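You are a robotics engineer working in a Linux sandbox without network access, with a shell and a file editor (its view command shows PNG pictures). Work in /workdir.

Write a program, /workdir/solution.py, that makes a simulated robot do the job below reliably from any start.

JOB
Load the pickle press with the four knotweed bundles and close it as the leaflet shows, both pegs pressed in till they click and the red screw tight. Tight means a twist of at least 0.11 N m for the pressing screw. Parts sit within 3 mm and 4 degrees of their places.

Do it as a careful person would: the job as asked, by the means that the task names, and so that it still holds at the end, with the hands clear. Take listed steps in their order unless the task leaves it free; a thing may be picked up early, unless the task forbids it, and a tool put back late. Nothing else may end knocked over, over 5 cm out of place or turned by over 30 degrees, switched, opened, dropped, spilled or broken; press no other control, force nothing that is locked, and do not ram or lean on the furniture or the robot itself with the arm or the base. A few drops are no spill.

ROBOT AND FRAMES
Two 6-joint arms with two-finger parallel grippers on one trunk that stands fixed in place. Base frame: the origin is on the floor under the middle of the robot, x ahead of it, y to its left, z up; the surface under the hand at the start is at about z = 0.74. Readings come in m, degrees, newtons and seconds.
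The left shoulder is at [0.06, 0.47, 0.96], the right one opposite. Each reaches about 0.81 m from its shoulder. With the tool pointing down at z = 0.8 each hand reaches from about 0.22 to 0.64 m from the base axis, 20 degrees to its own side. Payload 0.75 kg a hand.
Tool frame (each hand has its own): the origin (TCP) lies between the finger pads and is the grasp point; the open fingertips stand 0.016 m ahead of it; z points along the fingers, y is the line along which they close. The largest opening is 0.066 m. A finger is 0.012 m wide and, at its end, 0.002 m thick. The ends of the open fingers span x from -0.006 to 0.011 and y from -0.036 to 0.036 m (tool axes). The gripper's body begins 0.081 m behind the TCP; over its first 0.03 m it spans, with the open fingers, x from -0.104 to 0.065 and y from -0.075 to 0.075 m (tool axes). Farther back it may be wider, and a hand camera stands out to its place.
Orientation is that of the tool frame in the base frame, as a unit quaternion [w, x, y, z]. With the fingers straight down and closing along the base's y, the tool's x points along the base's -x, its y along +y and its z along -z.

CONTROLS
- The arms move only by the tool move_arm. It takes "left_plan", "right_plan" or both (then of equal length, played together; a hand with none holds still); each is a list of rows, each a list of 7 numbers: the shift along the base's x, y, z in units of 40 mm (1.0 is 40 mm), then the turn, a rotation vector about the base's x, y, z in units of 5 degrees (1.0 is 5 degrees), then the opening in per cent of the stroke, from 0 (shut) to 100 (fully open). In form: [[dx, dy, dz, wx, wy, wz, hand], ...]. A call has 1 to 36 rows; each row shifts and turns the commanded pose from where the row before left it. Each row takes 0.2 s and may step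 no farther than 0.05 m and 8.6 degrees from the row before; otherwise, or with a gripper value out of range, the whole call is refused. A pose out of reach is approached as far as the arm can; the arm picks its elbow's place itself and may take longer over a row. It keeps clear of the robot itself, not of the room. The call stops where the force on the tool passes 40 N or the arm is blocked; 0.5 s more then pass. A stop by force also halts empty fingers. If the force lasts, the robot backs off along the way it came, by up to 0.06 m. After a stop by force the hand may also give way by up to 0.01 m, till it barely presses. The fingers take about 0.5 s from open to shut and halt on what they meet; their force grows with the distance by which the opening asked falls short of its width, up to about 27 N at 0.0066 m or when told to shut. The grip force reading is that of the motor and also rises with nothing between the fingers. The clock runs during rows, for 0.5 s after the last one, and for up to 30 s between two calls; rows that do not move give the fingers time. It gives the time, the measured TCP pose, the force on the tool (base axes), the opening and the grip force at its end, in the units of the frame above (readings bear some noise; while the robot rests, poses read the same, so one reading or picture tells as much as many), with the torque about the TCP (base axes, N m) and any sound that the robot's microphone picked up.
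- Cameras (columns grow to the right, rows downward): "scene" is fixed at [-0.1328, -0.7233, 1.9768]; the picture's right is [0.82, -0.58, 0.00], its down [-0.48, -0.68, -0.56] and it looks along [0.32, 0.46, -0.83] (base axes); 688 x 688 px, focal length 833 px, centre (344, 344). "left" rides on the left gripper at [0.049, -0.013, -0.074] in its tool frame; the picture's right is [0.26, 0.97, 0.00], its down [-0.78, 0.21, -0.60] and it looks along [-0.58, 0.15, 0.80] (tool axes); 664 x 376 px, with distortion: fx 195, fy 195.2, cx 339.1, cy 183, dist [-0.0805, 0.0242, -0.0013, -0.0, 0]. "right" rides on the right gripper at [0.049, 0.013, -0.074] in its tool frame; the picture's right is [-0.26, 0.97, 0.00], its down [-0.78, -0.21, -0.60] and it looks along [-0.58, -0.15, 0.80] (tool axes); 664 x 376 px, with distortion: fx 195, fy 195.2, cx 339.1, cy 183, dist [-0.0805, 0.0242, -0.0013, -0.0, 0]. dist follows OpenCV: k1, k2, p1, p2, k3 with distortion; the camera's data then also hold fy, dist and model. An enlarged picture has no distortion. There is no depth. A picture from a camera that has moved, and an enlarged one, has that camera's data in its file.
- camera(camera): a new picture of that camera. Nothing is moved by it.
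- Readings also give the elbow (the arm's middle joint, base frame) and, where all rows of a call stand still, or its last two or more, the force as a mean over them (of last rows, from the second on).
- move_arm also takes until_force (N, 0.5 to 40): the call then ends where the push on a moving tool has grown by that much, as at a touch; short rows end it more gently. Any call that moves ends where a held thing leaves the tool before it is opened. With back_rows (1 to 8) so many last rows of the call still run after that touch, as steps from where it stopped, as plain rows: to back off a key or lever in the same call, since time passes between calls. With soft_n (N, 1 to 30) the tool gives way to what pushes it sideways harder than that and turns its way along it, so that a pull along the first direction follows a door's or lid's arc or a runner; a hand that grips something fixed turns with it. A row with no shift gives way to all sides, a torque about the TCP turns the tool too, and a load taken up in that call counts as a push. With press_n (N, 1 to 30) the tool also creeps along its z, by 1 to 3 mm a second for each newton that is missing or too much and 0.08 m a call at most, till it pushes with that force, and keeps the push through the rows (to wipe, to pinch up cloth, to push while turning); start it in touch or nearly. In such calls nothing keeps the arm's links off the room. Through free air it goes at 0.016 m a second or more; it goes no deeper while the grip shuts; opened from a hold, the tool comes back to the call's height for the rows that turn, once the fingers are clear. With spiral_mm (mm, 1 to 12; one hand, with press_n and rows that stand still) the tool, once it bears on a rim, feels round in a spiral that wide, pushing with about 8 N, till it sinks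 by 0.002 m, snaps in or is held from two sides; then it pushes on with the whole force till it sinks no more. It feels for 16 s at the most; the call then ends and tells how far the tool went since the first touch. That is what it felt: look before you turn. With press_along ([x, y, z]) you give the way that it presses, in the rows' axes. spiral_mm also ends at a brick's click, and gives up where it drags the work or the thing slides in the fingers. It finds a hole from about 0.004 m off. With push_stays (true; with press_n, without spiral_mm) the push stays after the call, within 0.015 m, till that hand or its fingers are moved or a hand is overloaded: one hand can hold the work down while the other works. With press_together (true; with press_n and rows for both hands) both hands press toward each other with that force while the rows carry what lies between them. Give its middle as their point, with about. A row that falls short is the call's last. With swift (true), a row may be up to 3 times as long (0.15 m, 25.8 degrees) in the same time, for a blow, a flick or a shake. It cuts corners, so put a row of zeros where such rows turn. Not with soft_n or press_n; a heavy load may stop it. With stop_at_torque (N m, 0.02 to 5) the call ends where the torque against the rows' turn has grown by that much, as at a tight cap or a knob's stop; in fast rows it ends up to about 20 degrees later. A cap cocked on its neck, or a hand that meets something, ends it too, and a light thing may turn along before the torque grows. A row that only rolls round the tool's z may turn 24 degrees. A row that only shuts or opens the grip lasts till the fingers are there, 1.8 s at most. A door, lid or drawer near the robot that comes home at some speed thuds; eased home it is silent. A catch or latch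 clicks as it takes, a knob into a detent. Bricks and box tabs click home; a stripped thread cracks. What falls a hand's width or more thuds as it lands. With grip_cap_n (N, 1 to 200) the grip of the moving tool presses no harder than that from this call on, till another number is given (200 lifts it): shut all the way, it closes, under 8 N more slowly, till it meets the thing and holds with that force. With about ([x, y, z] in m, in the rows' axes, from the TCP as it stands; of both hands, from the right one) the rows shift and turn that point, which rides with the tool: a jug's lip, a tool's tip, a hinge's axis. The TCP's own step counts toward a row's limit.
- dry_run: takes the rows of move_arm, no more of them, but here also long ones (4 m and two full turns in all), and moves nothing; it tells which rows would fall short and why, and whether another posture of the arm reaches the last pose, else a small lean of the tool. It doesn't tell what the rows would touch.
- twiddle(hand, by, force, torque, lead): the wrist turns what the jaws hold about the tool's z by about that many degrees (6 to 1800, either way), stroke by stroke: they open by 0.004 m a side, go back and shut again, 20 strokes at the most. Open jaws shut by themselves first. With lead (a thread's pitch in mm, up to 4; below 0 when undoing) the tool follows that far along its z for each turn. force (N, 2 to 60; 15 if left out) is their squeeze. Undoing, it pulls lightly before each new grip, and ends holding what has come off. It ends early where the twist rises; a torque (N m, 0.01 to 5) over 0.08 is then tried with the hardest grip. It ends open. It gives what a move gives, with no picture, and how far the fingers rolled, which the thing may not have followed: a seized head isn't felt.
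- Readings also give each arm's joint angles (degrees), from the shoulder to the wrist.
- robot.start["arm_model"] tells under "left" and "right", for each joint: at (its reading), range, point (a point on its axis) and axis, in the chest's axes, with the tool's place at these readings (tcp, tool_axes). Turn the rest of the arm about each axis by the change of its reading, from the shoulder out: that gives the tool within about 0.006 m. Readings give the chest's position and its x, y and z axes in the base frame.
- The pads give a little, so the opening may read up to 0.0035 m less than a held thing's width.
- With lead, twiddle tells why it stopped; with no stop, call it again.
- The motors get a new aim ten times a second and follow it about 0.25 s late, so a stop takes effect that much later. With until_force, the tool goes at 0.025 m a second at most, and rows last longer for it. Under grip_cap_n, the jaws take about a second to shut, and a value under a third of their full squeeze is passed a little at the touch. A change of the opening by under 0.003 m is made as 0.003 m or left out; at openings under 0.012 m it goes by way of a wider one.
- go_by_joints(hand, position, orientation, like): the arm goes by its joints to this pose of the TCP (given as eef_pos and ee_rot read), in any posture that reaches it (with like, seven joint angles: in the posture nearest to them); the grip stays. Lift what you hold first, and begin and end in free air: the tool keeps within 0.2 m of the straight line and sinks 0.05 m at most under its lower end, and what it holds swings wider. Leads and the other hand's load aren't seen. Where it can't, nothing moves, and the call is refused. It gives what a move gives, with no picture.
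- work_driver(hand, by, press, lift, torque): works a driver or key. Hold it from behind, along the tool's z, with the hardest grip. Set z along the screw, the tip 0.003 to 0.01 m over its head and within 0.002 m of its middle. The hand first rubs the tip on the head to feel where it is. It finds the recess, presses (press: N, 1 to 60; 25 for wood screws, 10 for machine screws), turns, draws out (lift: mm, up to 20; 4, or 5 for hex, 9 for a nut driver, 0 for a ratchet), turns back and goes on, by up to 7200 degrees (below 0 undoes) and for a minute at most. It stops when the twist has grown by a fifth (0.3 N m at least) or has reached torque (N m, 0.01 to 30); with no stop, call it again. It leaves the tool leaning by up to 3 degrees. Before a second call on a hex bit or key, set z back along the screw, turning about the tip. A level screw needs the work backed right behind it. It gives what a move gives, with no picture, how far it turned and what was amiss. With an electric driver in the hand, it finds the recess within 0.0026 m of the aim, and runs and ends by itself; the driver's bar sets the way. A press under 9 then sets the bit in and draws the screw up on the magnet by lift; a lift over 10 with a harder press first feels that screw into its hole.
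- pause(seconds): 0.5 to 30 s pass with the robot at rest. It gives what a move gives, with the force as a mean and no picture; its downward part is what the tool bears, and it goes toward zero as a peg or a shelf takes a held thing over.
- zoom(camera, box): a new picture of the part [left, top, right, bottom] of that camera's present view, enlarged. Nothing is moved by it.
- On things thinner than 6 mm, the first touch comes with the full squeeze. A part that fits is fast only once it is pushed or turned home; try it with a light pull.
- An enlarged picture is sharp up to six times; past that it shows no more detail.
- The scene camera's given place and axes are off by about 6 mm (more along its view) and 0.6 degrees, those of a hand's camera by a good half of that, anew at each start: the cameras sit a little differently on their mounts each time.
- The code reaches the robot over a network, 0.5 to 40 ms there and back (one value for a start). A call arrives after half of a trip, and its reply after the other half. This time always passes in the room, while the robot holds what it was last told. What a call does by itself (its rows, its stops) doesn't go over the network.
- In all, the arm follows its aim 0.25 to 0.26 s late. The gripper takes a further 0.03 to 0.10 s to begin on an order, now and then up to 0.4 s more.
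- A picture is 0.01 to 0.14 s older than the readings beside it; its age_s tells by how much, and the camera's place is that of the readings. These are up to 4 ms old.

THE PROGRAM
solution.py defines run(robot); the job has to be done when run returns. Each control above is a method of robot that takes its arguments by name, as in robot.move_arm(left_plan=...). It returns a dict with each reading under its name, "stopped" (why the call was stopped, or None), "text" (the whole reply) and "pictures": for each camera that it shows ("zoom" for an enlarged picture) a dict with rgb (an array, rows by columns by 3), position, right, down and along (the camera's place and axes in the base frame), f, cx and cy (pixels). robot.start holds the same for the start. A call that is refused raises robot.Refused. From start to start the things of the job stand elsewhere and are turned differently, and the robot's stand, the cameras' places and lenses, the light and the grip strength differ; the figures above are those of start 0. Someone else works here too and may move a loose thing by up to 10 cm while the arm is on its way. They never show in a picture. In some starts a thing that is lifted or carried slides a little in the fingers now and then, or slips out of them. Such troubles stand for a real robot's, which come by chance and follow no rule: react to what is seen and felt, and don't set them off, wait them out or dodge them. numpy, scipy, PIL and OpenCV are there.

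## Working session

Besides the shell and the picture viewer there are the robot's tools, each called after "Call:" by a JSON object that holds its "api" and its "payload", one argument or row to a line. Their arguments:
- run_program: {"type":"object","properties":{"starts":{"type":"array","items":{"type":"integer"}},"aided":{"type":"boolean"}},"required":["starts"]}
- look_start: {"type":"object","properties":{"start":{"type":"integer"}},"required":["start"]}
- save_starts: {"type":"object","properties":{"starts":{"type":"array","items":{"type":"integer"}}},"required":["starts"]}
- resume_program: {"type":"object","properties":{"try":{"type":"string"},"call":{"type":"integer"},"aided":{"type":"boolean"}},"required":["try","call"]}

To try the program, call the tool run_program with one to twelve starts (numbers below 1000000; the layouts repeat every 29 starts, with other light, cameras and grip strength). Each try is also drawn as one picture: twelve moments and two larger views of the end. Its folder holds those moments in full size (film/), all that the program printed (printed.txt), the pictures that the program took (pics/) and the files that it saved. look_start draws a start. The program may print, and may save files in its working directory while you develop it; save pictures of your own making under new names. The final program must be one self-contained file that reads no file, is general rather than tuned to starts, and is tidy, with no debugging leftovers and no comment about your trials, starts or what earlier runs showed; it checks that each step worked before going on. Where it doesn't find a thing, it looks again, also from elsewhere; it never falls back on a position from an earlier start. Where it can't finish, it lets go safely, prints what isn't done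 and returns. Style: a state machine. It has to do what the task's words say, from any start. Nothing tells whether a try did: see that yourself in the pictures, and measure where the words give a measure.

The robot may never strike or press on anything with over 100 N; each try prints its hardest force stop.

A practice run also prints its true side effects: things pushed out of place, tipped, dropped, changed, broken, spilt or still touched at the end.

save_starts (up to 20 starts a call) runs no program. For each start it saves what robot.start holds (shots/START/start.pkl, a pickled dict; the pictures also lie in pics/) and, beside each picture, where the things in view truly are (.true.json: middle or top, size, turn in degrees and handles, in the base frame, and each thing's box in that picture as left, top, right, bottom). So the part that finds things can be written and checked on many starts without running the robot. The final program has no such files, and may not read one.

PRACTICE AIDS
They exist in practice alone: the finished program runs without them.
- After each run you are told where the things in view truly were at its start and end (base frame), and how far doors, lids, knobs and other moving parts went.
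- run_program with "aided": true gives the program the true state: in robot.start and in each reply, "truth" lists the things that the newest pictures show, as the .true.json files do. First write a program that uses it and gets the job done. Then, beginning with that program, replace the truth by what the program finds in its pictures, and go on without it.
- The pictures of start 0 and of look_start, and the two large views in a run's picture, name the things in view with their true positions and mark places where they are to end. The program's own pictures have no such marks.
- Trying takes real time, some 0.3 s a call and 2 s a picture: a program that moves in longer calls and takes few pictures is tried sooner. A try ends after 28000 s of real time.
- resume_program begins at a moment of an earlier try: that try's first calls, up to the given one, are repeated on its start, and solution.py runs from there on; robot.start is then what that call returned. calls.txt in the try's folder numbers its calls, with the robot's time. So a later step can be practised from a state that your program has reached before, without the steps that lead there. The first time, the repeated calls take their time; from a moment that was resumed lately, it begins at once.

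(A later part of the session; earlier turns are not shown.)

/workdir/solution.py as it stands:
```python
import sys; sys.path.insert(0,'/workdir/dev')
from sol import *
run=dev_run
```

```bash
cd /workdir; cat src/h_skills.py
```

```text
# ---------------------------------------------------------------- handling things

class Worker:
    """Finds, takes, carries and sets down the things on the table."""

    def __init__(self, robot, things):
        self.robot, self.things = robot, things
        self.hands = [Hand(robot, side) for side in ("left", "right")]
        self.scene = Camera(robot, "scene", camera_pose(robot.start["pictures"]["scene"]))
        self.eyes = Eyes([self.scene, *self.hands], things)
        self.map = self.eyes.map
        self.parked, self.blocked_spots = set(), []
        self.fumbles, self.chance = 0, np.random.default_rng(0)

    def other(self, hand):
        return self.hands[1 - self.hands.index(hand)]

    def station(self):
        """The frame on the table midway between the boards, with its y towards the bundle board."""
        left, right = (next(thing.pose[:3, 3] for thing in self.things if thing.shape is shape) for shape in BOARDS)
        return pose(align(Y, (left - right) * [1, 1, 0]), np.r_[(left + right)[:2] / 2, TABLE])

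    def room(self, *ignored):
        """The room for planning with both arms folded away, and without some things."""
        obstacles = [(ROBOT_BODY, np.eye(4))]
        if all(thing.known for thing in self.things if thing.shape in BOARDS):
            obstacles.append((NEXT_TABLE, self.station()))
        for thing in self.things:
            if not isinstance(thing.root, Hand) and thing not in ignored and thing.root not in ignored:
                at = thing.pose if thing.known else thing.last_seen if thing.local is None else None
                obstacles += [] if at is None else [(thing.shape, at)]
        return Room(obstacles)

    def room_for(self, hand):
        """All that is in a hand's way just now."""
        other = self.other(hand)
        return Room(self.room().obstacles + other.obstacles(other.pose) + other.burden(other.pose))

    def clearances(self, hand, tools, room=None):
        """The least gap that a hand and its load would have at some tool poses; minus infinity out of reach."""
        gaps = np.full(len(tools), -np.inf)
        within = hand.arm.slack(hand.arm.postures(hand.as_read(tools))) > -3
        opening = max(hand.arm.width, hand.arm.opening)
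        gaps[within] = (room or self.room_for(hand)).clearance(tools[within], opening, hand.load_points())
        return gaps

    # -- moving

    def check(self, hand, got_through=True):
        """Make sure after a move that it was not stopped and that the load is still there."""
        load = hand.load
        if load and hand.arm.width < max(0.9 * hand.grasp.width - 6 * MM, 0.5 * MM):
            self.map.forget(load)
            hand.load, load.last_seen[2, 3] = None, TABLE + load.shape.rest[2, 3]
            raise Setback(f"the {load.name} slipped out of the fingers")
        if not got_through:
            raise Setback(f"the {hand.name} arm was held back: {hand.arm.trouble}")

    def line(self, hand, target):
        self.check(hand, hand.arm.line(hand.as_read(target)))

    def settle(self, hand, start, target, **limits):
        self.check(hand, hand.arm.settle(hand.as_read(start), hand.as_read(target), **limits))

    def retreat(self, hand):
        """Draw a hand out from among things, upwards or backwards."""
        back, options = -hand.pose[:3, 2], []
        for way in (UP, unit(UP + back), back):
            tools = np.array([moved(hand.pose, mm * MM * way) for mm in range(0, 121, 10)])
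            gaps = np.minimum(self.clearances(hand, tools), 14 * MM)
            end = gaps.argmax()
            options.append((gaps[end] + 3 * np.minimum(gaps[:end + 1], MM).sum() - 3 * MM * (end + 1), end, tools[end]))
        _, end, target = max(options, key=lambda option: option[0])
        if end:
            self.line(hand, target)

    def travel(self, hand, target):
        self.parked.discard(hand)
        try:
            corners = free_way(self.room_for(hand), hand, target)
        except Setback:
            self.retreat(hand)
            corners = free_way(self.room_for(hand), hand, target)
        self.check(hand, hand.arm.follow(corners + corners[-1:] * 2))

    def park(self, hand):
        """Fold an arm back, off the table and out of the scene camera's way."""
        if hand not in self.parked:
            inward = -np.sign(hand.arm.shoulder[1])
            rest = moved(spin(UP, 80 * inward) @ DOWN, hand.arm.shoulder + [0.03, 0.23 * inward, 0.04])
            self.travel(hand, hand.true(rest))
            self.parked.add(hand)

    # -- looking

    def look(self, hand, thing):
        """See a loose thing from where a hand is. If it is no longer in its place, look round for it."""
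        if self.eyes.observe(hand, thing):
            return
        middle = thing.pose[:2, 3]
        self.map.forget(thing)
        self.eyes.search(hand, [thing], np.array([middle - 0.13, middle + 0.13]))
        raise Setback(f"the {thing.name} is not where it was")

    def face(self, hand, thing, near, toll=2.0):
        """Go to a free pose about a working pose from which a hand sees a thing well; toll weighs its distance."""
        across = unit(near[:3, 1] * [1, 1, 0])
        offsets = np.array([up * UP + side * across + ahead * np.cross(UP, across) for up in (0, 0.03, 0.07, 0.12)
                            for side in np.linspace(-0.1, 0.1, 5) for ahead in np.linspace(-0.12, 0.12, 7)])
        tools = np.array([moved(near, offset) for offset in offsets])
        free = self.clearances(hand, tools) > 6 * MM
        if not free.any():
            raise Setback(f"the {hand.name} hand has nowhere to look from")
        merits = self.eyes.shares(hand, tools[free], thing, thing.pose) - toll * norm(offsets[free])
        self.travel(hand, tools[free][merits.argmax()])

    def posts(self, hand, point, room):
        """Free poses from which an empty hand's camera bears on a point, and how awkward each is."""
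        bearing = np.degrees(np.arctan2(*(point - hand.arm.shoulder)[1::-1]))
        options = [(abs(swing) / 300 + abs(slope - 42) / 100 + distance / 500,
                    moved(spin(UP, bearing + swing) @ spin(Y, slope - 75) @ DOWN, point)
                    @ spin(Y, -15) @ shift(z=-distance - 74) @ spin(Y, 15) @ shift(-49, 0, 74))
                   for swing in range(-60, 61, 20) for slope in (30, 42, 54) for distance in (150, 190, 240)]
        costs, tools = (np.array(part) for part in zip(*options))
        hand.arm.opening = Arm.OPEN
        free = self.clearances(hand, tools, room) > 35 * MM
        return tools[free], costs[free]

    def overlook(self, spot):
        """Bring the nearer free hand to where it sees a spot on the table. Returns that hand, or None."""
        for hand in sorted(self.hands, key=lambda hand: norm(hand.arm.shoulder[:2] - spot)):
            if not hand.load:
                self.park(self.other(hand))
                tools, costs = self.posts(hand, np.r_[spot, TABLE + 0.04], self.room_for(hand))
                if len(tools):
                    whim = self.chance.uniform(0, 0.12 * self.fumbles, len(costs))
                    self.travel(hand, tools[(costs + whim - 3 * tools[:, 2, 3]).argmin()])
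                    return hand
        return None

    def inspect(self, thing):
        """Take a fresh look at a loose thing from near by."""
        hand = self.overlook(thing.pose[:2, 3])
        self.map.loosen(thing, spread(3, 3))
        if hand:
            self.look(hand, thing)

    def find(self):
        """Look for all things whose places are not known: with the scene camera, then from the hands."""
        def missing():
            return [thing for thing in self.things if thing.local is None]

        if not missing():
            return
        for hand in self.hands:
            if not hand.load:
                self.park(hand)
        if self.eyes.search(self.scene, missing()):
            return
        spots = [thing.last_seen[:2, 3] for thing in missing() if thing.last_seen is not None]
        if any(thing.shape is BUNDLE for thing in missing()):
            spots += [(0.55, 0.4), (0.36, 0.4), (0.42, 0.05), (0.55, -0.3), (0.36, -0.4)]
        else:
            spots += [(0.55, -0.3), (0.36, -0.4), (0.42, 0.05), (0.55, 0.4), (0.36, 0.4)]
        for spot in np.array(spots):
            hand = self.overlook(spot)
            if hand and self.eyes.search(hand, missing(), np.clip([spot - 0.22, spot + 0.22], *WORK_AREA)):
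                return
        raise Setback("not found: " + ", ".join(thing.name for thing in missing()))

    # -- taking and letting go

    def take(self, plan, thing):
        """Pick a thing up as planned, and see how it lies in the fingers."""
        hand, grasp = plan.hand, plan.grasp

        def tool(back):
            return backed(thing.pose @ grasp.tool, back)

        self.park(self.other(hand))
        self.retreat(hand)
        hand.arm.grip(grasp.opening)
        thing.misses.append((hand, grasp))
        self.face(hand, thing, tool(70), 1.5)
        self.look(hand, thing)
        self.travel(hand, tool(45))
        self.settle(hand, tool(45), tool(28), within=2 * MM, tries=2)
        self.look(hand, thing)
        self.settle(hand, tool(32), tool(18), within=MM, tries=4)
        self.line(hand, tool(0))
        if norm(hand.arm.lag()) > 4 * MM:
            self.line(hand, tool(45))
            self.map.loosen(thing, spread((4, 4, 1), (1, 1, 6)))
            raise Setback(f"the fingers met something on the way to the {thing.name}")
        self.eyes.observe(hand, thing)
        seen = inverse(hand.pose) @ thing.pose
        width = hand.arm.grip(0)
        if not -4.5 * MM < width - grasp.width < 4 * MM or width < 0.5 * MM:
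            hand.arm.grip(grasp.opening)
            self.line(hand, tool(45))
            self.map.loosen(thing, spread((8, 8, 1), (2, 2, 10)))
            raise Setback(f"the fingers did not close on the {thing.name} as they should")
        thing.misses.pop()
        planned = inverse(grasp.tool)
        hand.grasp, self.fumbles = copy(grasp), 0
        self.hold(hand, thing, nudged(planned, twist_to(planned, seen) * [1, 0, 1, 0, 1, 0]))
        self.line(hand, raised(hand.pose, 25))
        self.see_load(hand, hand)
        if gap(planned, thing.local)[1] < 9:
            hand.grasp.tool = inverse(thing.local)

    def hold(self, hand, thing, local):
        """Note that the fingers have closed on a thing, about at a pose in the tool frame."""
        play = 1.2 + 0.04 / thing.shape.radius
        self.map.enter(thing, hand.pose @ local, spread((1, 0.5, 1), play, hand.pose), beside=hand, carrier=hand)
        hand.load = thing

    def see_load(self, camera, hand):
        """Measure how a hand's load lies in its fingers. Tells whether the camera could make it out."""
        self.map.loosen(hand.load, spread(0.15, 0.2))
        return self.eyes.observe(camera, hand.load)

    def lower(self, hand, target, heights, give=3.0):
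        """Go down through some heights (mm) over a tool pose till something holds the hand up. Tells its height."""
        sag = min(-hand.arm.lag()[2], 0)
        for height in heights:
            self.line(hand, raised(target, height))
            if -hand.arm.lag()[2] - sag > give * MM:
                break
        return (hand.pose[2, 3] - target[2, 3]) / MM

    def release(self, hand):
        """Open the fingers a little. The load stays on the map as a loose thing."""
        self.map.enter(hand.load, hand.load.pose, spread(0, 0), beside=hand.load)
        hand.load = None
        hand.arm.grip(hand.grasp.width + RELEASE)

    def let_go(self, hand):
        tool = hand.pose
        self.release(hand)
        self.line(hand, backed(tool, 45))

    def stages(self, thing, xs=range(-130, 121, 42), ys=range(-480, 481, 48), step=30):
        """Poses in which a thing would lie flat and free on the table or a board."""
        shape, station, found = thing.shape, self.station(), []
        for x in xs:
            for y in ys:
                for yaw in range(0, shape.period, step):
                    at = station @ shift(x, y) @ spin(UP, yaw) @ shape.rest
                    outline = apply(at, grown(shape.skin, 10 * MM))
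                    heights = self.eyes.support(outline)
                    if (np.ptp(heights) == 0 and apply(inverse(station), outline)[:, 0].min() > -0.17
                            and all(norm(at[:2, 3] - spot) > 0.025 for spot in self.blocked_spots)):
                        found.append(moved(at, UP * (heights[0] - TABLE)))
        found = np.reshape(found, (-1, 4, 4))
        leeway = self.room(thing).leeway(apply(found, shape.skin))
        found = found[leeway >= min(18 * MM, leeway.max(initial=0) - 4 * MM)]
        return np.vstack([found, found @ spin(UP, 180)]) if shape.period == 180 else found

    def set_down(self, hand, goal):
        """Lay the load down at a free place."""
        thing = hand.load

        def tool(height):
            return raised(goal @ inverse(thing.local), height)

        self.park(self.other(hand))
        self.travel(hand, tool(32))
        self.see_load(hand, hand)
        self.settle(hand, tool(32), tool(18), within=2 * MM, tries=2)
        self.see_load(hand, hand)
        if self.lower(hand, tool(0), (8, 4, 0, -3, -6, -9, -12)) > 5 + len(self.blocked_spots):
            self.blocked_spots.append(goal[:2, 3])
            self.line(hand, tool(32))
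            raise Setback(f"the {thing.name} met something on the way down")
        self.let_go(hand)
        self.map.loosen(thing, spread((3, 3, 2), (2, 2, 4)))

    def onward(self, hand, goals, lift, surcharges=0):
        """The plan for putting a load, as it now lies in the fingers, at one of some goals."""
        hand.grasp.tool = inverse(hand.load.local)
        planner = Planner(self.room(), [hand], [hand.grasp])
        planner.misfits[:] = 0
        return planner.direct(0, planner.puts(goals, lift, surcharges))

    def put_aside(self, hand):
        """Set a load down near the middle of the table."""
        stages = self.stages(hand.load)
        plan = self.onward(hand, stages, 32, 8 * norm(stages[:, :2, 3] - self.station()[:2, 3]))
        if np.isinf(plan.cost):
            raise Setback(f"there is no place to put the {hand.load.name} down")
        self.set_down(hand, stages[plan.choice])

    def first_leg(self, thing, goals, lift, surcharges):
        """How best to take a loose thing towards one of some goals, and where to set it down on the way, if at all."""
        for grasps in (GRASPS[thing.shape], [grasp.narrowed() for grasp in GRASPS[thing.shape]]):
            planner = Planner(self.room(thing), self.hands, grasps)
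            takes, puts = planner.takes(thing), planner.puts(goals, lift, surcharges)
            plan = planner.direct(takes, puts)
            if plan.cost >= 9 and np.isfinite(takes).any():
                stages = self.stages(thing)
                relay = planner.relay(takes, puts, stages, 30 + 50 * norm(stages[:, :2, 3] - goals[0, :2, 3]))
                if relay.cost + 1 < plan.cost:
                    return relay, stages[relay.choice]
            if np.isfinite(plan.cost):
                return plan, None
        self.inspect(thing)
        raise Setback(f"no hand can bring the {thing.name} to its place")

    def fetch(self, thing, goals, lift, surcharges=0):
        """Get a thing into a hand that can put it at one of some goals, by way of the table if need be."""
        for hand in self.hands:
            if hand.load is thing and self.fumbles < 3:
                self.see_load(hand, hand)
                plan = self.onward(hand, goals, lift, surcharges)
                if plan.cost < 12:
                    return plan
            if hand.load:
                self.put_aside(hand)
        for _ in range(3):
            plan, stage = self.first_leg(thing, goals, lift, surcharges)
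            self.take(plan, thing)
            if stage is None:
                return plan
            self.set_down(plan.hand, stage)
        raise Setback(f"the {thing.name} does not come to lie handily")
```

```bash
cd /workdir; sed -n 1,250p src/i_job.py
```

```text
# ---------------------------------------------------------------- the job

class Seat:
    """A place in the tub's frame (mm), with the poses in which a part may be brought there.

    entry: how far over the seat the part first meets the press; drops: heights from which it may be let fall
    """

    def __init__(self, x, z, entry, yaws=(0, 180), drops=(0,)):
        self.at, self.entry = shift(x, 0, z), entry
        self.poses = np.array([shift(x, 0, z + drop) @ spin(UP, yaw) for drop in drops for yaw in yaws])
        self.surcharges = 0.12 * np.repeat(drops, len(yaws))


ALL_ROUND = range(0, 360, 15)
GRID_SEAT = Seat(0, 4, 62)
BUNDLE_SEATS = [Seat(x, 21.7, 58, drops=(3, 6, 9, 14)) for x in (60.5, -60.5, 23, -23)]
PLATE_SEAT = Seat(0, 35.4, 31)
RIM_SEAT = Seat(0, 60.5, 5.5)
PEG_SEATS = [Seat(x, 78, 15.8, ALL_ROUND) for x in (LUG, -LUG)]
SCREW_SEAT = Seat(0, 108.5, 17.6, ALL_ROUND)
WING_GRASPS = [Grasp((0, 0, 0.6), 7, 56, 66, yaw) for yaw in (90, -90)]
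FINGERTIP_GRASPS = [Grasp((0, 0, 7.5), 0, 0, 0, yaw, lean) for yaw in range(0, 360, 30) for lean in (-24, -12, 0, 12, 24)]
THREAD_PITCH = 4 * MM
TIGHT = 0.17


class State(Enum):
    SURVEY = "find the parts"
    TUB = "stand the tub within easy reach"
    GRID = "put the grid into the tub"
    BUNDLES = "lay the four bundles on the grid"
    PLATE = "put the plate on the bundles"
    LID = "put the lid on"
    PEGS = "press both pegs in till they click"
    SCREW = "put the screw into the lid"
    TIGHTEN = "tighten the screw"
    CLEAR = "take the hands away"
    DONE = "nothing"


class PressJob(Worker):
    """Each state's handler does one piece of work and returns the next state, or raises a Setback.

    A part counts as fitted once it has the tub as its carrier.
    """

    PATIENCE = 16

    def __init__(self, robot):
        self.tub, self.lid = Thing("tub", TUB), Thing("lid", LID)
        self.grid, self.plate, self.screw = Thing("grid", GRID), Thing("plate", PLATE), Thing("screw", SCREW)
        self.bundles = [Thing("bundle", BUNDLE) for _ in BUNDLE_SEATS]
        self.pegs = [Thing("peg", PEG) for _ in PEG_SEATS]
        super().__init__(robot, [
            Thing("leaflet", LEAFLET), Thing("bundle board", BUNDLE_BOARD), Thing("press board", PRESS_BOARD),
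            self.tub, self.lid, self.grid, self.plate, self.screw, *self.bundles, *self.pegs])
        self.calibrated, self.clicked = set(), set()
        self.handlers = {
            State.SURVEY: self.survey, State.TUB: self.place_tub, State.GRID: self.fit_grid,
            State.BUNDLES: self.fit_bundle, State.PLATE: self.fit_plate, State.LID: self.fit_lid,
            State.PEGS: self.fit_peg, State.SCREW: self.fit_screw, State.TIGHTEN: self.tighten,
            State.CLEAR: self.clear}

    def run(self):
        state, setbacks = State.SURVEY, 0
        while state is not State.DONE and setbacks < self.PATIENCE:
            try:
                if setbacks:
                    self.recover()
                if state not in (State.SURVEY, State.CLEAR):
                    self.find()
                state, setbacks = self.handlers[state](), 0
            except (Setback, self.robot.Refused, np.linalg.LinAlgError) as trouble:
                print(f"Trying to {state.value}: {trouble}")
                setbacks += 1
        if state is State.DONE:
            print("The press is loaded and closed, both pegs have clicked and the screw is tight.")
        else:
            self.give_up(state)

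    def recover(self):
        """Get clear after a setback, in which the tub may have been nudged."""
        self.fumbles += 1
        if self.tub.known and self.tub.carrier is None:
            self.map.loosen(self.tub, spread((4, 4, 0), (0, 0, 2.5)))
        for hand in self.hands:
            if hand not in self.parked:
                with suppress(Setback):
                    self.retreat(hand)

    def give_up(self, state):
        for hand in self.hands:
            for _ in range(3):
                with suppress(Setback, self.robot.Refused):
                    if hand.load:
                        self.put_aside(hand)
                    self.park(hand)
        states = list(State)
        print("Not done: " + "; ".join(left.value for left in states[states.index(state):-2]))

    # -- steps common to all parts

    def loose(self, things):
        """Those things that are not fitted yet; if one of them is in a hand or in the tub, just that one."""
        things = [thing for thing in things if thing.carrier is not self.tub]
        return [thing for thing in things if thing.carrier
                or (abs(self.in_tub(thing)[:2, 3]) < [0.11, 0.054]).all()][:1] or things

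    def in_tub(self, thing):
        return inverse(self.tub.pose) @ thing.pose

    def vacant(self, seats, things):
        return [seat for seat in seats
                if not any(thing.carrier is self.tub and gap(thing.local, seat.at)[0] < 12 * MM for thing in things)]

    def easiest(self, things, seat):
        """The thing that is most easily brought to a seat."""
        def cost(thing):
            planner = Planner(self.room(thing), self.hands, GRASPS[thing.shape])
            takes = planner.takes(thing)
            return min(planner.direct(takes, puts).cost, 12 + takes.min())

        if len(things) == 1:
            return things[0]
        puts = Planner(self.room(), self.hands, GRASPS[things[0].shape]).puts(
            self.tub.pose @ seat.poses, seat.entry + 25, seat.surcharges)
        return min(things, key=cost)

    def over(self, hand, goal, height):
        """The tool pose that holds the load some mm over a pose in the tub's frame."""
        return raised(self.tub.pose @ goal @ inverse(hand.load.local), height)

    def post_watcher(self, hand, tool):
        """Bring the other hand to where it sees the tub, and the load with the tool at a pose. Returns that hand."""
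        watcher, at = self.other(hand), tool @ hand.load.local
        obstacles = hand.obstacles(tool)
        middle = (at[:3, 3] + apply(self.tub.pose, RIM_SEAT.at[:3, 3]) / 2) / 1.5
        tools, costs = self.posts(watcher, middle, Room(self.room_for(watcher).obstacles + obstacles + hand.burden(tool)))
        if len(tools) == 0:
            return None
        rays = unit(at[:3, 3] - (tools @ watcher.mount)[:, :3, 3])
        merits = (self.eyes.shares(watcher, tools, hand.load, at, obstacles)
                  + 1.5 * self.eyes.shares(watcher, tools, self.tub, self.tub.pose)
                  + np.minimum(norm(np.cross(rays, unit(at[:3, 3] - (tool @ hand.mount)[:3, 3]))), 0.85)
                  + 0.4 * np.minimum(abs(rays @ tool[:3, 1]), 0.5))
        self.travel(watcher, tools[(merits - costs).argmax()])
        self.look(watcher, self.tub)
        return watcher

    def sight(self, hand, watcher=None, hole=None):
        """Measure the load against the tub, or against a hole in it, with both hands' cameras."""
        cameras = [camera for camera in (watcher, hand) if camera]
        if hole is not None:
            there = [self.eyes.pinpoint(camera, self.tub, apply(self.tub.pose, hole)) for camera in cameras]
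        else:
            there = [hand.load is self.lid or self.eyes.observe(camera, self.tub) for camera in cameras]
        if not any(there):
            raise Setback("the tub is not to be seen")
        if not any([self.see_load(camera, hand) for camera in cameras]):
            raise Setback(f"the {hand.load.name} is not to be made out in the fingers")

    def hover(self, hand, watcher, goal, height, tolerance, hole=None):
        """Hold the load lined up (within a tolerance, mm) some mm over a pose in the tub's frame."""
        thing = hand.load
        marks = thing.shape.bounds if hole is None else np.array([thing.shape.points[:, 2].min() * UP, 0 * UP])
        for attempt in range(7):
            level = height + (0 if attempt else 9)
            self.settle(hand, self.over(hand, goal, level + 14), self.over(hand, goal, level), tries=min(2 + attempt, 4))
            self.sight(hand, watcher, hole)
            distance, angle = gap(inverse(hand.grasp.tool), thing.local)
            if distance > 5 * MM or angle > 7:
                self.fumbles -= 1
                raise Setback(f"the {thing.name} has slid in the fingers")
            misses = (apply(self.in_tub(thing), marks) - apply(goal, marks)) / MM - level * UP
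            if (attempt or tolerance > 2) and abs(misses * [1, 1, 0.3]).max() < tolerance * (0.85 + 0.15 * attempt):
                return
        raise Setback(f"the {thing.name} could not be lined up")

    def bring(self, thing, seat, margin, tolerance, hole=None):
        """Fetch a thing and hold it a margin (mm) short of entering at its seat.

        Returns the hand, the watching hand if there is one, and the pose aimed at in the tub's frame.
        """
        plan = self.fetch(thing, self.tub.pose @ seat.poses, seat.entry + 25, seat.surcharges)
        hand, goal = plan.hand, seat.poses[plan.choice]
        height = seat.entry + margin - (goal[2, 3] - seat.at[2, 3]) / MM
        watcher = None if thing.shape is BUNDLE else self.post_watcher(hand, self.over(hand, goal, height))
        if not watcher:
            self.park(self.other(hand))
        if thing is not self.lid or not watcher:
            self.face(hand, self.tub, self.over(hand, goal, height + 20))
            self.look(hand, self.tub)
        self.travel(hand, self.over(hand, goal, height + 25))
        self.hover(hand, watcher, goal, height, tolerance, hole)
        return hand, watcher, goal

    def enter_tub(self, hand, goal, heights):
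        """Lower the load into the tub through some heights (mm) over its goal."""
        if self.lower(hand, self.over(hand, goal, 0), heights) > heights[-1] + 4:
            self.line(hand, raised(hand.pose, 15))
            raise Setback(f"the {hand.load.name} caught on the tub")

    def sits(self, thing, hand, seat, within):
        """Look at a part that was let go at its seat. Tells whether it is within (mm, degrees) of it."""
        local = self.in_tub(thing)
        flat = moved(spin(UP, yaw_of(local)), np.r_[local[:2, 3], seat.at[2, 3]])
        self.map.enter(thing, self.tub.pose @ flat, spread((1.5, 1.5, 0.5), (0.7, 0.7, 1.5)), self.tub, self.tub)
        self.map.loosen(self.tub, spread((1, 1, 0), (0, 0, 0.6)))
        if not (self.eyes.observe(hand, self.tub) and self.eyes.observe(hand, thing)):
            return False
        distance, angle = min((gap(thing.local, seat.at @ spin(UP, yaw)) for yaw in (0, 180)), key=lambda off: off[1])
        return distance < within[0] * MM and angle < within[1]

    def review(self, thing, hand, seat, within):
        """Count a part as fitted if it is seen to sit in its place."""
        self.face(hand, thing, hand.pose)
        if not self.sits(thing, hand, seat, within):
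            self.map.enter(thing, thing.pose, spread(1, 1), beside=thing)
            raise Setback(f"the {thing.name} does not sit in its place")

    def fit_flat(self, thing, seat):
        """Put the grid or the plate into the tub, down to where it rests."""
        hand, _, goal = self.bring(thing, seat, 11, 1.1)
        self.enter_tub(hand, goal, seat.entry - np.array([0, 6, 14]))
        self.see_load(hand, hand)
        if angle_between(self.in_tub(thing)[:3, 2], UP) > 5:
            raise Setback(f"the {thing.name} is askew")
        heights = [height for height in (34, 20, 10, 4, 0, -3, -6, -9) if height < seat.entry - 14]
        if self.lower(hand, self.over(hand, goal, 0), heights) > 6:
            raise Setback(f"the {thing.name} stuck on the way down")
        self.let_go(hand)
        self.review(thing, hand, seat, (4.5, 3.5))

    # -- states

    def survey(self):
        for hand in self.hands:
            if hand not in self.calibrated:
                if not hand.calibrate() and self.fumbles < 4:
                    self.line(hand, moved(hand.pose, 0.025 * X))
                    raise Setback(f"the {hand.name} camera could not make out its fingers")
                self.calibrated.add(hand)
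        self.find()
        return State.TUB

    def efforts(self, sites):
        """How awkward the rest of the job would be with the tub at each of some sites."""
```

```bash
cd /workdir; sed -n 250,500p src/i_job.py
```

```text
        """How awkward the rest of the job would be with the tub at each of some sites."""
        home = pose(at=TABLE * UP)
        steps = [(self.grid, GRID_SEAT), *zip(self.bundles, BUNDLE_SEATS), (self.plate, PLATE_SEAT),
                 (self.lid, RIM_SEAT), *zip(self.pegs, PEG_SEATS), (self.screw, SCREW_SEAT)]
        wings = np.array([SCREW_SEAT.at @ spin(UP, yaw) @ WING_GRASPS[0].tool for yaw in (0, 120, 240)])
        total = np.minimum(2 * np.min([strain(hand, sites[:, None] @ wings, 50) for hand in self.hands], (0, 2)), 60)
        total += 10 * np.exp(-self.room(self.tub).leeway(apply(sites, TUB.skin)) / (25 * MM))
        for thing, seat in steps:
            planner = Planner(Room([(TUB, home)]), self.hands, GRASPS[thing.shape])
            takes = np.minimum(Planner(self.room(thing), self.hands, planner.grasps).takes(thing), 8)
            goals = seat.poses[-2:] if len(seat.poses) < 12 else seat.poses[::2]
            fits = np.array([planner.misfits[g] + planner.place_cost(home @ goals[0], g) if np.isfinite(misfit)
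                             else np.inf for g, misfit in enumerate(planner.misfits)])
            usable = np.isfinite(fits)
            tools = sites[:, None, None] @ goals[:, None] @ planner.tools[usable]
            costs = [strain(hand, tools, seat.entry + 25) + (fits + take)[usable] for hand, take in zip(self.hands, takes)]
            total += np.minimum(np.min(costs, (0, 2, 3)), 30)
        return total

    def place_tub(self):
        tub = self.tub
        sites = self.stages(tub, range(-110, 81, 27), range(-90, 91, 30), 20)
        sites = sites[:len(sites) // 2]
        efforts = self.efforts(np.vstack([tub.pose[None], sites]))
        extra = efforts - efforts.min()
        if tub.carrier is None and extra[0] < 6:
            return State.GRID
        sites = np.vstack([sites, sites @ spin(UP, 180)])
        plan = self.fetch(tub, sites, 32, np.tile(extra[1:], 2))
        self.set_down(plan.hand, sites[plan.choice])
        self.face(plan.hand, tub, plan.hand.pose)
        self.look(plan.hand, tub)
        return State.GRID

    def fit_grid(self):
        self.fit_flat(self.grid, GRID_SEAT)
        return State.BUNDLES

    def fit_bundle(self):
        seats, bundles = self.vacant(BUNDLE_SEATS, self.bundles), self.loose(self.bundles)
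        if not seats:
            return State.PLATE
        seat = seats[0]
        if bundles[0].carrier is None and len(bundles) == 1:
            x = self.in_tub(bundles[0])[0, 3]
            seat = min(seats, key=lambda seat: abs(seat.at[0, 3] - x)) if abs(x) < 0.08 else seat
        bundle = self.easiest(bundles, seat)
        hand, _, goal = self.bring(bundle, seat, 7, 2.5)
        self.enter_tub(hand, goal, (44, 28, 14))
        self.sight(hand)
        for tries_left in (3, 2, 1, 0):
            self.settle(hand, self.over(hand, goal, 9), self.over(hand, goal, 0.5), within=0.8 * MM, tries=4)
            tool = hand.pose
            self.release(hand)
            if self.sits(bundle, hand, seat, (1.7, 2.8)) or not tries_left:
                break
            if hand.arm.grip(0) < hand.grasp.width - 6 * MM:
                hand.arm.grip(hand.grasp.width + RELEASE)
                break
            self.hold(hand, bundle, inverse(hand.pose) @ bundle.pose)
            goal = pose(goal[:3, :3], seat.at[:3, 3])
        self.line(hand, backed(tool, 45))
        self.review(bundle, hand, seat, (2.6, 3.8))
        return State.BUNDLES

    def fit_plate(self):
        self.fit_flat(self.plate, PLATE_SEAT)
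        return State.LID

    def lid_is_down(self):
        """Whether all of the lid's lip has sunk into the tub."""
        corners = apply(self.in_tub(self.lid), block(79, 49, (0, 0)))
        return corners[:, 2].max() < RIM_SEAT.at[2, 3] + 2.7 * MM

    def fit_lid(self):
        tub, lid = self.tub, self.lid
        hand, watcher, goal = self.bring(lid, RIM_SEAT, 10, 1.3)
        self.line(hand, self.over(hand, goal, 5))
        for _ in range(3):
            hand.arm.feel(-hand.local[2, :3], 8, 4)
            self.check(hand)
            self.map.loosen(lid, spread(0.5, 1))
            self.sight(hand, watcher)
            if self.lid_is_down():
                break
        else:
            self.map.loosen(tub, spread((7, 7, 0), (0, 0, 3)))
            self.line(hand, raised(hand.pose, 30))
            self.travel(hand, moved(hand.pose, 0.13 * unit((hand.arm.shoulder - hand.pose[:3, 3]) * [1, 1, 0])))
            raise Setback("the lid did not sink into the tub")
        self.let_go(hand)
        self.map.loosen(lid, spread(1, 0.7))
        seen = [self.eyes.observe(camera, lid) for camera in (watcher, hand) if camera]
        if not (any(seen) and self.lid_is_down()):
            raise Setback("the lid does not sit in its place")
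        level = moved(spin(UP, yaw_of(lid.pose @ inverse(goal))), np.r_[lid.pose[:2, 3], tub.pose[2, 3]])
        self.map.enter(tub, level, spread((1, 1, 1.5), 0.7), beside=lid)
        tub.shape = LIDDED_TUB
        self.things.remove(lid)
        return State.PEGS

    def plug(self, thing, seat):
        """Bring a peg or the screw to its hole and put its tip in. Returns what bring does."""
        hole = seat.at[:3, 3] + (seat.entry * MM + thing.shape.points[:, 2].min()) * UP
        hand, watcher, goal = self.bring(thing, seat, 5, 0.7, hole)
        for _ in range(3):
            heights = seat.entry - np.array([0, 3, 6, 9])
            if self.lower(hand, self.over(hand, goal, 0), heights) < seat.entry - 3.5:
                return hand, watcher, goal
            self.hover(hand, watcher, goal, seat.entry + 5, 0.7, hole)
        raise Setback(f"the {thing.name} did not find its hole")

    def push_till_click(self, hand, target, start):
        """Push down from a height (mm) over a tool pose, harder and harder. Tells whether a click was heard."""
        hand.arm.heard = ""
        for height in np.arange(start, -20, -3.0):
            self.line(hand, raised(target, height))
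            if "snap" in hand.arm.heard or "click" in hand.arm.heard or hand.arm.lag()[2] < -17 * MM:
                break
        hand.arm.resync()
        return "snap" in hand.arm.heard or "click" in hand.arm.heard

    def stand_in_hole(self, thing, seat, hand, watcher):
        """Let go of a peg or the screw in its hole, and see that it stands there."""
        self.let_go(hand)
        local = self.in_tub(thing)
        upright = moved(spin(UP, yaw_of(local)), np.r_[seat.at[:2, 3], local[2, 3]])
        self.map.enter(thing, self.tub.pose @ upright, spread((0.7, 0.7, 2.5), 2.5), beside=self.tub, carrier=self.tub)
        self.map.loosen(self.tub, spread((3, 3, 0), (0, 0, 2)))
        seen = [self.eyes.observe(camera, self.tub) and self.eyes.observe(camera, thing)
                for camera in (watcher, hand) if camera]
        return any(seen) and gap(thing.local, seat.at)[0] < 12 * MM

    def press_peg(self, peg):
        """Press a peg that stands in its hole home with the fingertips."""
        planner = Planner(self.room(peg), self.hands, FINGERTIP_GRASPS)
        costs = planner.takes(peg)
        if np.isinf(costs.min()):
            raise Setback("no hand can press on the peg")
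        h, g = np.unravel_index(costs.argmin(), costs.shape)
        hand, tips = self.hands[h], planner.tools[g]
        self.park(self.other(hand))
        self.face(hand, self.tub, raised(peg.pose @ tips, 50))
        self.look(hand, self.tub)
        hand.arm.grip(2 * MM)
        self.travel(hand, raised(peg.pose @ tips, 26))
        self.look(hand, self.tub)
        self.settle(hand, raised(peg.pose @ tips, 24), raised(peg.pose @ tips, 10))
        clicked = self.push_till_click(hand, peg.pose @ tips, 0)
        depth = (peg.pose @ tips)[2, 3] - hand.pose[2, 3]
        self.line(hand, raised(hand.pose, 45))
        peg.local = moved(peg.local, -depth * UP)
        self.map.loosen(peg, spread((0.5, 0.5, 2), 1))
        self.map.loosen(self.tub, spread((3, 3, 0), (0, 0, 2)))
        self.look(hand, self.tub)
        if not clicked and not (self.eyes.observe(hand, peg) and peg.local[2, 3] < PEG_SEATS[0].at[2, 3] + 2 * MM):
            raise Setback("the peg did not click")
        self.clicked.add(peg)

    def fit_peg(self):
        standing = [peg for peg in self.pegs if peg.carrier is self.tub and peg not in self.clicked]
        seats = self.vacant(PEG_SEATS, self.pegs)
        if standing:
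            self.press_peg(standing[0])
        elif seats:
            peg = self.easiest(self.loose(self.pegs), seats[0])
            hand, watcher, goal = self.plug(peg, seats[0])
            if self.push_till_click(hand, self.over(hand, goal, 0), seats[0].entry - 12):
                self.clicked.add(peg)
            if not self.stand_in_hole(peg, seats[0], hand, watcher) and peg not in self.clicked:
                self.map.forget(peg)
                raise Setback("the peg does not stand in its hole")
        return State.PEGS if standing or seats else State.SCREW

    def fit_screw(self):
        hand, watcher, goal = self.plug(self.screw, SCREW_SEAT)
        if self.lower(hand, self.over(hand, goal, 0), (5, 2, -1, -4, -7), give=4) > 5:
            raise Setback("the screw stuck in its hole")
        hand.arm.resync()
        if not self.stand_in_hole(self.screw, SCREW_SEAT, hand, watcher):
            self.map.forget(self.screw)
            raise Setback("the screw does not stand in its hole")
        return State.TIGHTEN

    def screw_axis(self):
        return self.tub.pose @ moved(spin(UP, yaw_of(self.screw.local)), self.screw.local[2, 3] * UP)

    def tighten(self):
        """Turn the screw by its wings, half a turn at a time, till it holds against the twist."""
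        tub, screw = self.tub, self.screw
        options = [(strain(hand, self.screw_axis() @ grasp.tool, 50), hand, grasp.tool) for hand in self.hands
                   for grasp in WING_GRASPS
                   if -166 < hand.arm.postures(hand.as_read(self.screw_axis() @ grasp.tool))[5] < 16]
        if not options:
            raise Setback("no hand reaches the screw from above")
        _, hand, wings = min(options, key=lambda option: option[0])
        arm = hand.arm
        self.park(self.other(hand))
        self.retreat(hand)
        arm.grip(Arm.OPEN)
        self.face(hand, tub, raised(self.screw_axis() @ wings, 50))
        self.look(hand, tub)
        self.travel(hand, raised(self.screw_axis() @ wings, 42))
        self.look(hand, tub)
        self.map.loosen(screw, spread((0.3, 0.3, 1), (0.5, 0.5, 3)))
        if not self.eyes.observe(hand, screw):
            raise Setback("the screw is not to be made out")
        self.settle(hand, raised(self.screw_axis() @ wings, 36), raised(self.screw_axis() @ wings, 21))
        push = 2 * MM
        for _ in range(14):
            self.line(hand, self.screw_axis() @ wings)
            if abs(arm.grip(0) - 55.5 * MM) > 3 * MM:
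                arm.grip(Arm.OPEN)
                raise Setback("the fingers did not close on the screw's wings")
            start, before = arm.posture[5], tub.pose
            held = inverse(hand.pose) @ screw.pose
            degrees = min(180, 140 - start)
            tight = arm.twist(arm.commanded @ shift(x=2.6), degrees, THREAD_PITCH * degrees / 360 + push, TIGHT)
            at = hand.pose @ held
            arm.grip(Arm.OPEN)
            self.map.loosen(tub, spread((2, 2, 0), (0, 0, 5)))
            self.look(hand, tub)
            along = (yaw_of(before) - yaw_of(tub.pose) + 180) % 360 - 180
            sunk = THREAD_PITCH * (arm.posture[5] - start - along) / 360
            screw.local = moved(spin(UP, yaw_of(inverse(tub.pose) @ at)), (screw.local[2, 3] - sunk) * UP)
            self.map.loosen(screw, spread((0.3, 0.3, 1), (0.5, 0.5, 2)))
            self.eyes.observe(hand, screw)
            if tight and screw.local[2, 3] < SCREW_SEAT.at[2, 3] - 7 * MM:
                self.line(hand, raised(hand.pose, 45))
                return State.CLEAR
            push = min(push + 4 * MM * (along > 5), 10 * MM)
            wings = wings if arm.posture[5] < 16 else spin(UP, 180) @ wings
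            self.check(hand, arm.follow([arm.postures(hand.as_read(raised(self.screw_axis() @ wings, 3)))]))
        raise Setback("the screw does not get tight")

    def clear(self):
        for hand in self.hands:
            self.park(hand)
        return State.DONE


def run(robot):
    PressJob(robot).run()
```

View /workdir/dev/m.png

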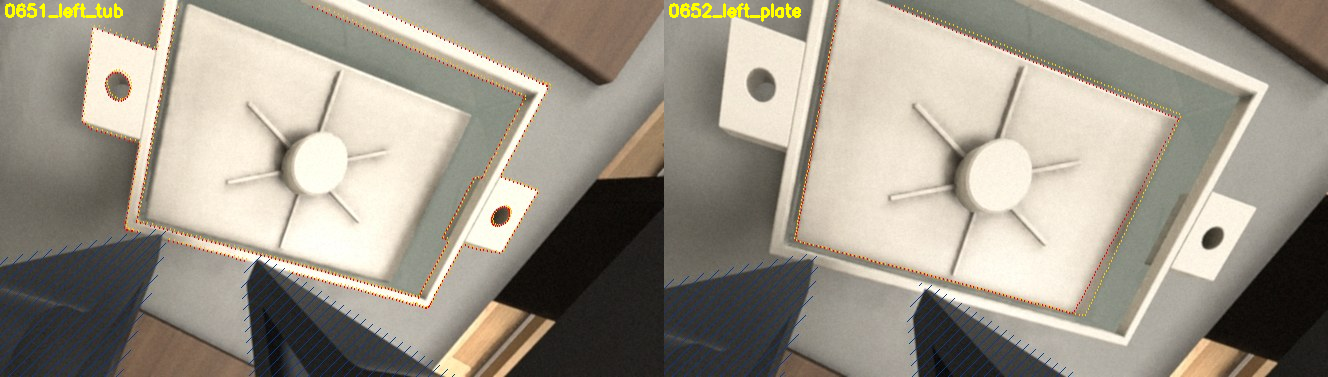

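```bash
cd /workdir; ls dev; cat dev/build.py; cat dev/hook.py 2>/dev/null; cat dev/brief.sh
```

```text
__pycache__
base.py
brief.sh
build.py
dev.txt
e_009_start15.pkl
e_009_start18.pkl
e_009_start4.pkl
edata.py
emodel.py
eng0.py
fingerfit.py
hook.py
lag.py
lib0.py
m.png
m1.png
mont.py
od.py
off.py
plot.py
rect.py
shapefit.py
shapefit2.py
sol.py
src_v1
src_v2
t1.py
t10.py
t11.py
t12.py
t13.py
t14.py
t15.py
t16.py
t17.py
t2.py
t3.py
t4.py
t5.py
t6.py
t7.py
t8.py
t9.py
truths.py
u1.py
u2.py
u3.py
u4.py
x1.py
x2.py
x3.py
x4.py
x5.py
x6.py
x7.py
x8.py
x9.py
import glob,sys
src=''.join(open(f).read() for f in sorted(glob.glob('/workdir/src/?_*.py')))
if 'final' in sys.argv: open('/workdir/solution.py','w').write(src)
else:
    open('/workdir/dev/sol.py','w').write(src+'\n\n'+open('/workdir/dev/hook.py').read())
    exp=[a for a in sys.argv[1:] if a.endswith('.py')]
    open('/workdir/solution.py','w').write("import sys; sys.path.insert(0,'/workdir/dev')\nfrom sol import *\n"+(open(exp[0]).read() if exp else 'run=dev_run\n'))
"""development logging: wraps robot and some methods; exec'd in the solution's namespace"""
import os, time, pickle, builtins
np.set_printoptions(precision=2,suppress=True,linewidth=170)
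class Dev:
    truth={}; keys=set(); n=0; calls=0; clock=0; log=None; keep=True; t0=time.time()
def say(*a):
    if Dev.log is None: Dev.log=open('dev.txt','w')
    builtins.print('[%d %.0f]'%(Dev.calls,Dev.clock),*a,file=Dev.log,flush=True)
KIND={'pickle press tub':TUB,'drain grid':GRID,'pressing plate':PLATE,'pickle press lid':LID,'knotweed bundle':BUNDLE,'locking peg':PEG,'pressing screw':SCREW,'knotweed bundle board':BUNDLE_BOARD,'pickle press board':PRESS_BOARD,'pickle press leaflet':LEAFLET}
def truth_pose(t):
    sh=KIND[t['name']]; R=spin(UP,t['yaw'])
    if t['tilt']>45 and sh is not BUNDLE: R=R@spin(X,t['tilt'])
    T=moved(R,np.array(t['centre']))
    if sh is BUNDLE or (sh is PEG and t['tilt']>45): return T
    if sh is PEG: return T@shift(z=8)
    if sh is SCREW: return T@shift(z=15.5)
    return T@shift(z=-t['size'][2]*500)
def versus(shape,at):
    shape=TUB if shape is LIDDED_TUB else shape
    c=[truth_pose(t) for t in Dev.truth.get(shape,[])]
    if not c: return ''
    T=min(c,key=lambda T:norm(T[:3,3]-at[:3,3])); p=at@shift(z=-8) if shape is PEG and T[2,2]>.99 and at[2,2]<.5 else at
    return 'err %s yaw %.1f'%(((p[:3,3]-T[:3,3])*1000).round(1),(yaw_of(at)-yaw_of(T)+90)%180-90)
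class Spy:
    def __init__(s,r): s.r=r; s.start=r.start; s.Refused=r.Refused; s.take(r.start)
    def take(s,r):
        Dev.clock=r.get('clock',Dev.clock); new={}
        for t in r.get('truth') or []:
            if t['name'] in KIND: new.setdefault(KIND[t['name']],[]).append(t)
        for k,v in new.items():
            old=[o for o in Dev.truth.get(k,[]) if all(norm(np.subtract(o['centre'],t['centre']))>.015 for t in v)]
            Dev.truth[k]=(v+old)[:{BUNDLE:4,PEG:2}.get(k,1)]
        if r.get('stopped'): say('STOP',r['stopped'])
        if 'out of reach' in r.get('text',''): say('REACH',[l for l in r['text'].split('\n') if 'out of reach' in l][0][-150:])
        for k in r:
            if k not in Dev.keys and not any(x in k for x in ('times','allow','mean force','stopped in')): Dev.keys.add(k); Dev.calls and say('KEY',k,str(r[k])[:200])
        for l in r.get('text','').split('\n'):
            if any(x in l.lower() for x in ('sound','click','thud','crack','micro','hear')): say('SOUND',l[:200])
        return r
    def __getattr__(s,n):
        def f(**k):
            r=getattr(s.r,n)(**k); Dev.calls+=1; return s.take(r)
        return f
def snap(view,items,tag):
    im=view.rgb[...,::-1].copy()
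    im[(view.hidden>0)&((np.add.outer(np.arange(im.shape[0]),np.arange(im.shape[1]))%12)==0)]=(160,60,0)
    for sh,T,col in items:
        P,n,hole=view.outline(sh,T,4)
        for x,y in np.round(view.pixels(P)).astype(int): im[y:y+2,x:x+1]=col
    os.makedirs('v',exist_ok=True); cv2.imwrite('v/%04d_%s.jpg'%(Dev.calls,tag.replace(' ','_')),im,[1,88])
def wrap_method(cls,name,after):
    old=getattr(cls,name)
    def new(self,*a,**k):
        r=old(self,*a,**k); after(self,r,*a,**k); return r
    setattr(cls,name,new)
def _m(self,fit,camera,thing,expected,prior,span,swing,*a,**k):
    Dev.lastfit,Dev.lastexp,Dev.lastprior=fit,expected,prior
    if fit is None: return say(' measure',camera.name,thing.name,'not in view')
    say(' measure %s %s span %.0f/%.0f match %.2f mk %.2f shown %.2f surp %.1f'%(camera.name,thing.name,span*1000,swing,fit.match,fit.marked,fit.shown,fit.surprise),(fit.twist*np.r_[[1000]*3,[57.3]*3]).round(1),versus(thing.shape,fit.pose))
    if Dev.keep and not thing.known: snap(fit.view,[(thing.shape,expected,(0,200,255)),(thing.shape,fit.pose,(0,0,255))],camera.name+'_'+thing.name)
wrap_method(Eyes,'measure',_m)
def dump(name,v,shape,**k):
    os.makedirs('o',exist_ok=True)
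    pickle.dump(dict(png=cv2.imencode('.png',v.rgb)[1],hidden=np.packbits(v.hidden),focal=v.focal,centre=v.centre,camera=v.camera,blockers=v.blockers,shape=[n for n,x in _SH.items() if x is shape][0],exp=Dev.lastexp,prior=Dev.lastprior,truth=Dev.truth.get(TUB if shape is LIDDED_TUB else shape),**k),open('o/%04d_%s.pkl'%(Dev.calls,name.replace(' ','_')),'wb'))
def _cf(s,r,cam,t,at):
    say('examine',t.name,'%.2f'%r[0],at[:3,3].round(3))
    if Dev.lastfit is not None and Dev.lastfit.match>.5: dump('c_%s_%s'%(cam.name,t.name),Dev.lastfit.view,t.shape,found=Dev.lastfit.pose,result=r[0])
wrap_method(Eyes,'examine',_cf)
wrap_method(Eyes,'adopt',lambda s,r,c,t,*a: say('FOUND',c.name,t.name,t.pose[:3,3].round(3),versus(t.shape,t.pose)))
wrap_method(Eyes,'candidates',lambda s,r,*a: say('cands',np.array([x[0] for x in r[:8]]),'t %.0f'%(time.time()-Dev.t0)))
wrap_method(Hand,'calibrate',lambda s,r: say('calib',s.name,r,(twist_to(s.rated_mount,s.mount)*np.r_[[1000]*3,[57.3]*3]).round(2)))
_SH={n:v for n,v in list(globals().items()) if isinstance(v,Shape)}
def checkpoint(obj,tag):
    class P(pickle.Pickler):
        def persistent_id(s,o):
            if isinstance(o,Spy): return 'robot'
            if isinstance(o,Shape): return [n for n,v in _SH.items() if v is o][0]
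    with open('ck_%s_%d.pkl'%(tag,Dev.calls),'wb') as f: P(f).dump((obj,Dev.calls,Dev.truth))
def restore(robot,path):
    class U(pickle.Unpickler):
        def persistent_load(s,p): return robot if p=='robot' else _SH[p]
    obj,Dev.calls,Dev.truth=U(open(path,'rb')).load(); return obj
def rel(tub,t):
    T=inverse(tub.pose)@t.pose
    return '%s yaw %.1f tilt %.1f'%((T[:3,3]*1000).round(1),(yaw_of(T)+90)%180-90,angle_between(T[:3,2],UP))
def _tw(a,b): return (twist_to(a,b)*np.r_[[1000]*3,[57.3]*3]).round(1)
wrap_method(Arm,'grip',lambda s,r,o: say('grip',s.side,'%.1f -> %.1f'%(o*1000,r*1000),s.reply[s.side+'_grasp_force']))
wrap_method(Worker,'line',lambda s,r,h,t: say('line',h.name,h.pose[:3,3].round(4)*1000,'lag',(h.arm.lag()*1000).round(1),'F',h.arm.force,'w %.1f'%(h.arm.width*1000)))
wrap_method(Worker,'settle',lambda s,r,h,*a,**k: say('settle',h.name,'lag',(h.arm.lag()*1000).round(1),'trim',h.arm.trim.round(1)))
wrap_method(Worker,'travel',lambda s,r,h,t: say('travel',h.name,t[:3,3].round(3),'q',h.arm.posture.round(),'bias',_tw(np.eye(4),h.local)))
wrap_method(Worker,'take',lambda s,r,p,t: say('TOOK',t.name,p.hand.name,'yaw lean roll',p.grasp.yaw,p.grasp.lean,p.grasp.roll,'cost %.1f'%p.cost))
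wrap_method(Worker,'see_load',lambda s,r,c,h: say('inhand',c.name,r,_tw(inverse(h.grasp.tool),h.load.local)))
def photo(w,name,at,r=.12,tag='photo'):
    cam=w.scene if name=='scene' else [h for h in w.hands if h.name==name][0]
    b=cam.box_around(at+block(1000*r,1000*r,500*r))
    if b is not None: snap(cam.view(b),[],tag)
def all_things():
    return [Thing(n,s) for n,s in [('leaflet',LEAFLET),('bboard',BUNDLE_BOARD),('pboard',PRESS_BOARD),('tub',TUB),('lid',LID),('grid',GRID),('plate',PLATE),('screw',SCREW)]+[('bundle%d'%i,BUNDLE) for i in range(4)]+[('peg%d'%i,PEG) for i in range(2)]]

_absorb=Map.absorb
def _ab(s,fit,*a): Dev.absorbed=fit; _absorb(s,fit,*a)
Map.absorb=_ab
def _pp(self,r,h,t,p):
    f=Dev.absorbed
    if not r: return say(' pinpoint',h.name,'failed')
    say(' pinpoint %s match %.2f surp %.1f'%(h.name,f.match,f.surprise),(f.twist*np.r_[[1000]*3,[57.3]*3]).round(1))
    if Dev.keep: snap(f.view,[(t.shape,f.pose,(0,0,255))],h.name+'_pin')
wrap_method(Eyes,'pinpoint',_pp)

def _obs(self,r,cam,t):
    if Dev.lastfit is None: return
    f=Dev.absorbed if r else Dev.lastfit
    if f is not Dev.lastfit: say('  refit %s match %.2f surp %.1f'%(t.name,f.match,f.surprise),(f.twist*np.r_[[1000]*3,[57.3]*3]).round(1),versus(t.shape,f.pose))
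    if not r: say('  UNSEEN',cam.name,t.name)
    if Dev.keep: snap(f.view,[(t.shape,Dev.lastexp,(0,200,255)),(t.shape,f.pose,(0,0,255))],cam.name+'_'+t.name+('' if r else '_BAD'))
    if not r or f is not Dev.lastfit or f.match<t.shape.fair-.05:
        dump(cam.name+'_'+t.name,f.view,t.shape,tool=t.carrier.pose if isinstance(t.carrier,Hand) else None)
wrap_method(Eyes,'observe',_obs)
def true_rel(job,t):
    """truth of the nearest such thing in the true tub's frame"""
    if not Dev.truth.get(TUB) or not Dev.truth.get(t.shape): return ''
    tub=truth_pose(Dev.truth[TUB][0]); tub=tub if tub[:3,0]@job.tub.pose[:3,0]>0 else tub@spin(UP,180)
    me=job.in_tub(t); c=min(Dev.truth[t.shape],key=lambda x:norm((inverse(tub)@truth_pose(x))[:3,3]-me[:3,3])); T=inverse(tub)@truth_pose(c)
    return 'TRUE %s yaw %.0f tilt %s'%((T[:3,3]*1000).round(1),(yaw_of(T)+90)%180-90,c['tilt'])
wrap_method(PressJob,'sight',lambda s,r,h,*a: say('SIGHT',h.load.name,rel(s.tub,h.load),true_rel(s,h.load)))
wrap_method(PressJob,'post_watcher',lambda s,r,h,t: say('WATCHER',r and r.name))
wrap_method(PressJob,'efforts',lambda s,r,sites: say('EFFORTS',r[0].round(1),r.min().round(1),sites[r.argmin()][:2,3].round(3),yaw_of(sites[r.argmin()]).round(),'now',sites[0][:2,3].round(3),yaw_of(sites[0]).round(),len(r)))
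wrap_method(PressJob,'stand_in_hole',lambda s,r,t,*a: say('STANDS',r,t.name,rel(s.tub,t),true_rel(s,t)))
wrap_method(PressJob,'push_till_click',lambda s,r,*a: say('CLICK',r))
wrap_method(Arm,'twist',lambda s,r,*a: say('TWIST',r,s.posture.round(),'M',s.moment,'F',s.force))
wrap_method(Arm,'feel',lambda s,r,*a: say('FEEL',s.trouble))
wrap_method(Worker,'lower',lambda s,r,*a,**k: say('lowered %.1f'%r))
wrap_method(Planner,'direct',lambda s,r,*a: say('direct %.1f'%r.cost))
wrap_method(Planner,'relay',lambda s,r,*a: say('relay %.1f'%r.cost))
wrap_method(PressJob,'sits',lambda s,r,t,*a: say('REVIEW',r,t.name,rel(s.tub,t),true_rel(s,t)))
import builtins,traceback
def print(*a): say('PRINT',*a); builtins.print('[%d]'%Dev.calls,*a) if Dev.loud or a[0].startswith(('Not done','The press')) else None
Dev.loud=False; Dev.lastfit=None
def _logged(job,state,f):
    def g():
        say('STATE',state.name,'t %.0f cpu %.0f'%(time.time()-Dev.t0,time.process_time()))
        hs=job.handlers; job.handlers=None; checkpoint((job,state),state.name); job.handlers=hs
        if state is Dev.until: raise SystemExit
        return f()
    return g
Dev.until=None; PressJob.PATIENCE=7
def dev_run(robot,until=None,ck=None):
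    robot=Spy(robot); Dev.until=until; first=State.SURVEY
    job=PressJob(robot) if ck is None else None
    if ck: job,first=restore(robot,ck); job.handlers={k:getattr(job,v) for k,v in _HANDLERS.items()}
    job.handlers={k:_logged(job,k,f) for k,f in job.handlers.items()}
    if ck: job.handlers[State.SURVEY]=lambda: first
    try: job.run()
    except SystemExit: pass
    except Exception: say('CRASH',traceback.format_exc()); builtins.print(traceback.format_exc()[-600:])
    say('END t %.0f cpu %.0f'%(time.time()-Dev.t0,time.process_time()))
_HANDLERS=dict(zip(State,'survey place_tub fit_grid fit_bundle fit_plate fit_lid fit_peg fit_screw tighten clear'.split()))
#!/bin/bash
# brief.sh RUN [pattern]
grep -E "${2:-STATE|PRINT|STOP|REACH|CRASH|REVIEW|STANDS|CLICK|EFFORTS|TOOK|END}" /workdir/runs/$1/dev.txt | sed 's/Trying to [^:]*: //' | cut -c1-${3:-150}
```

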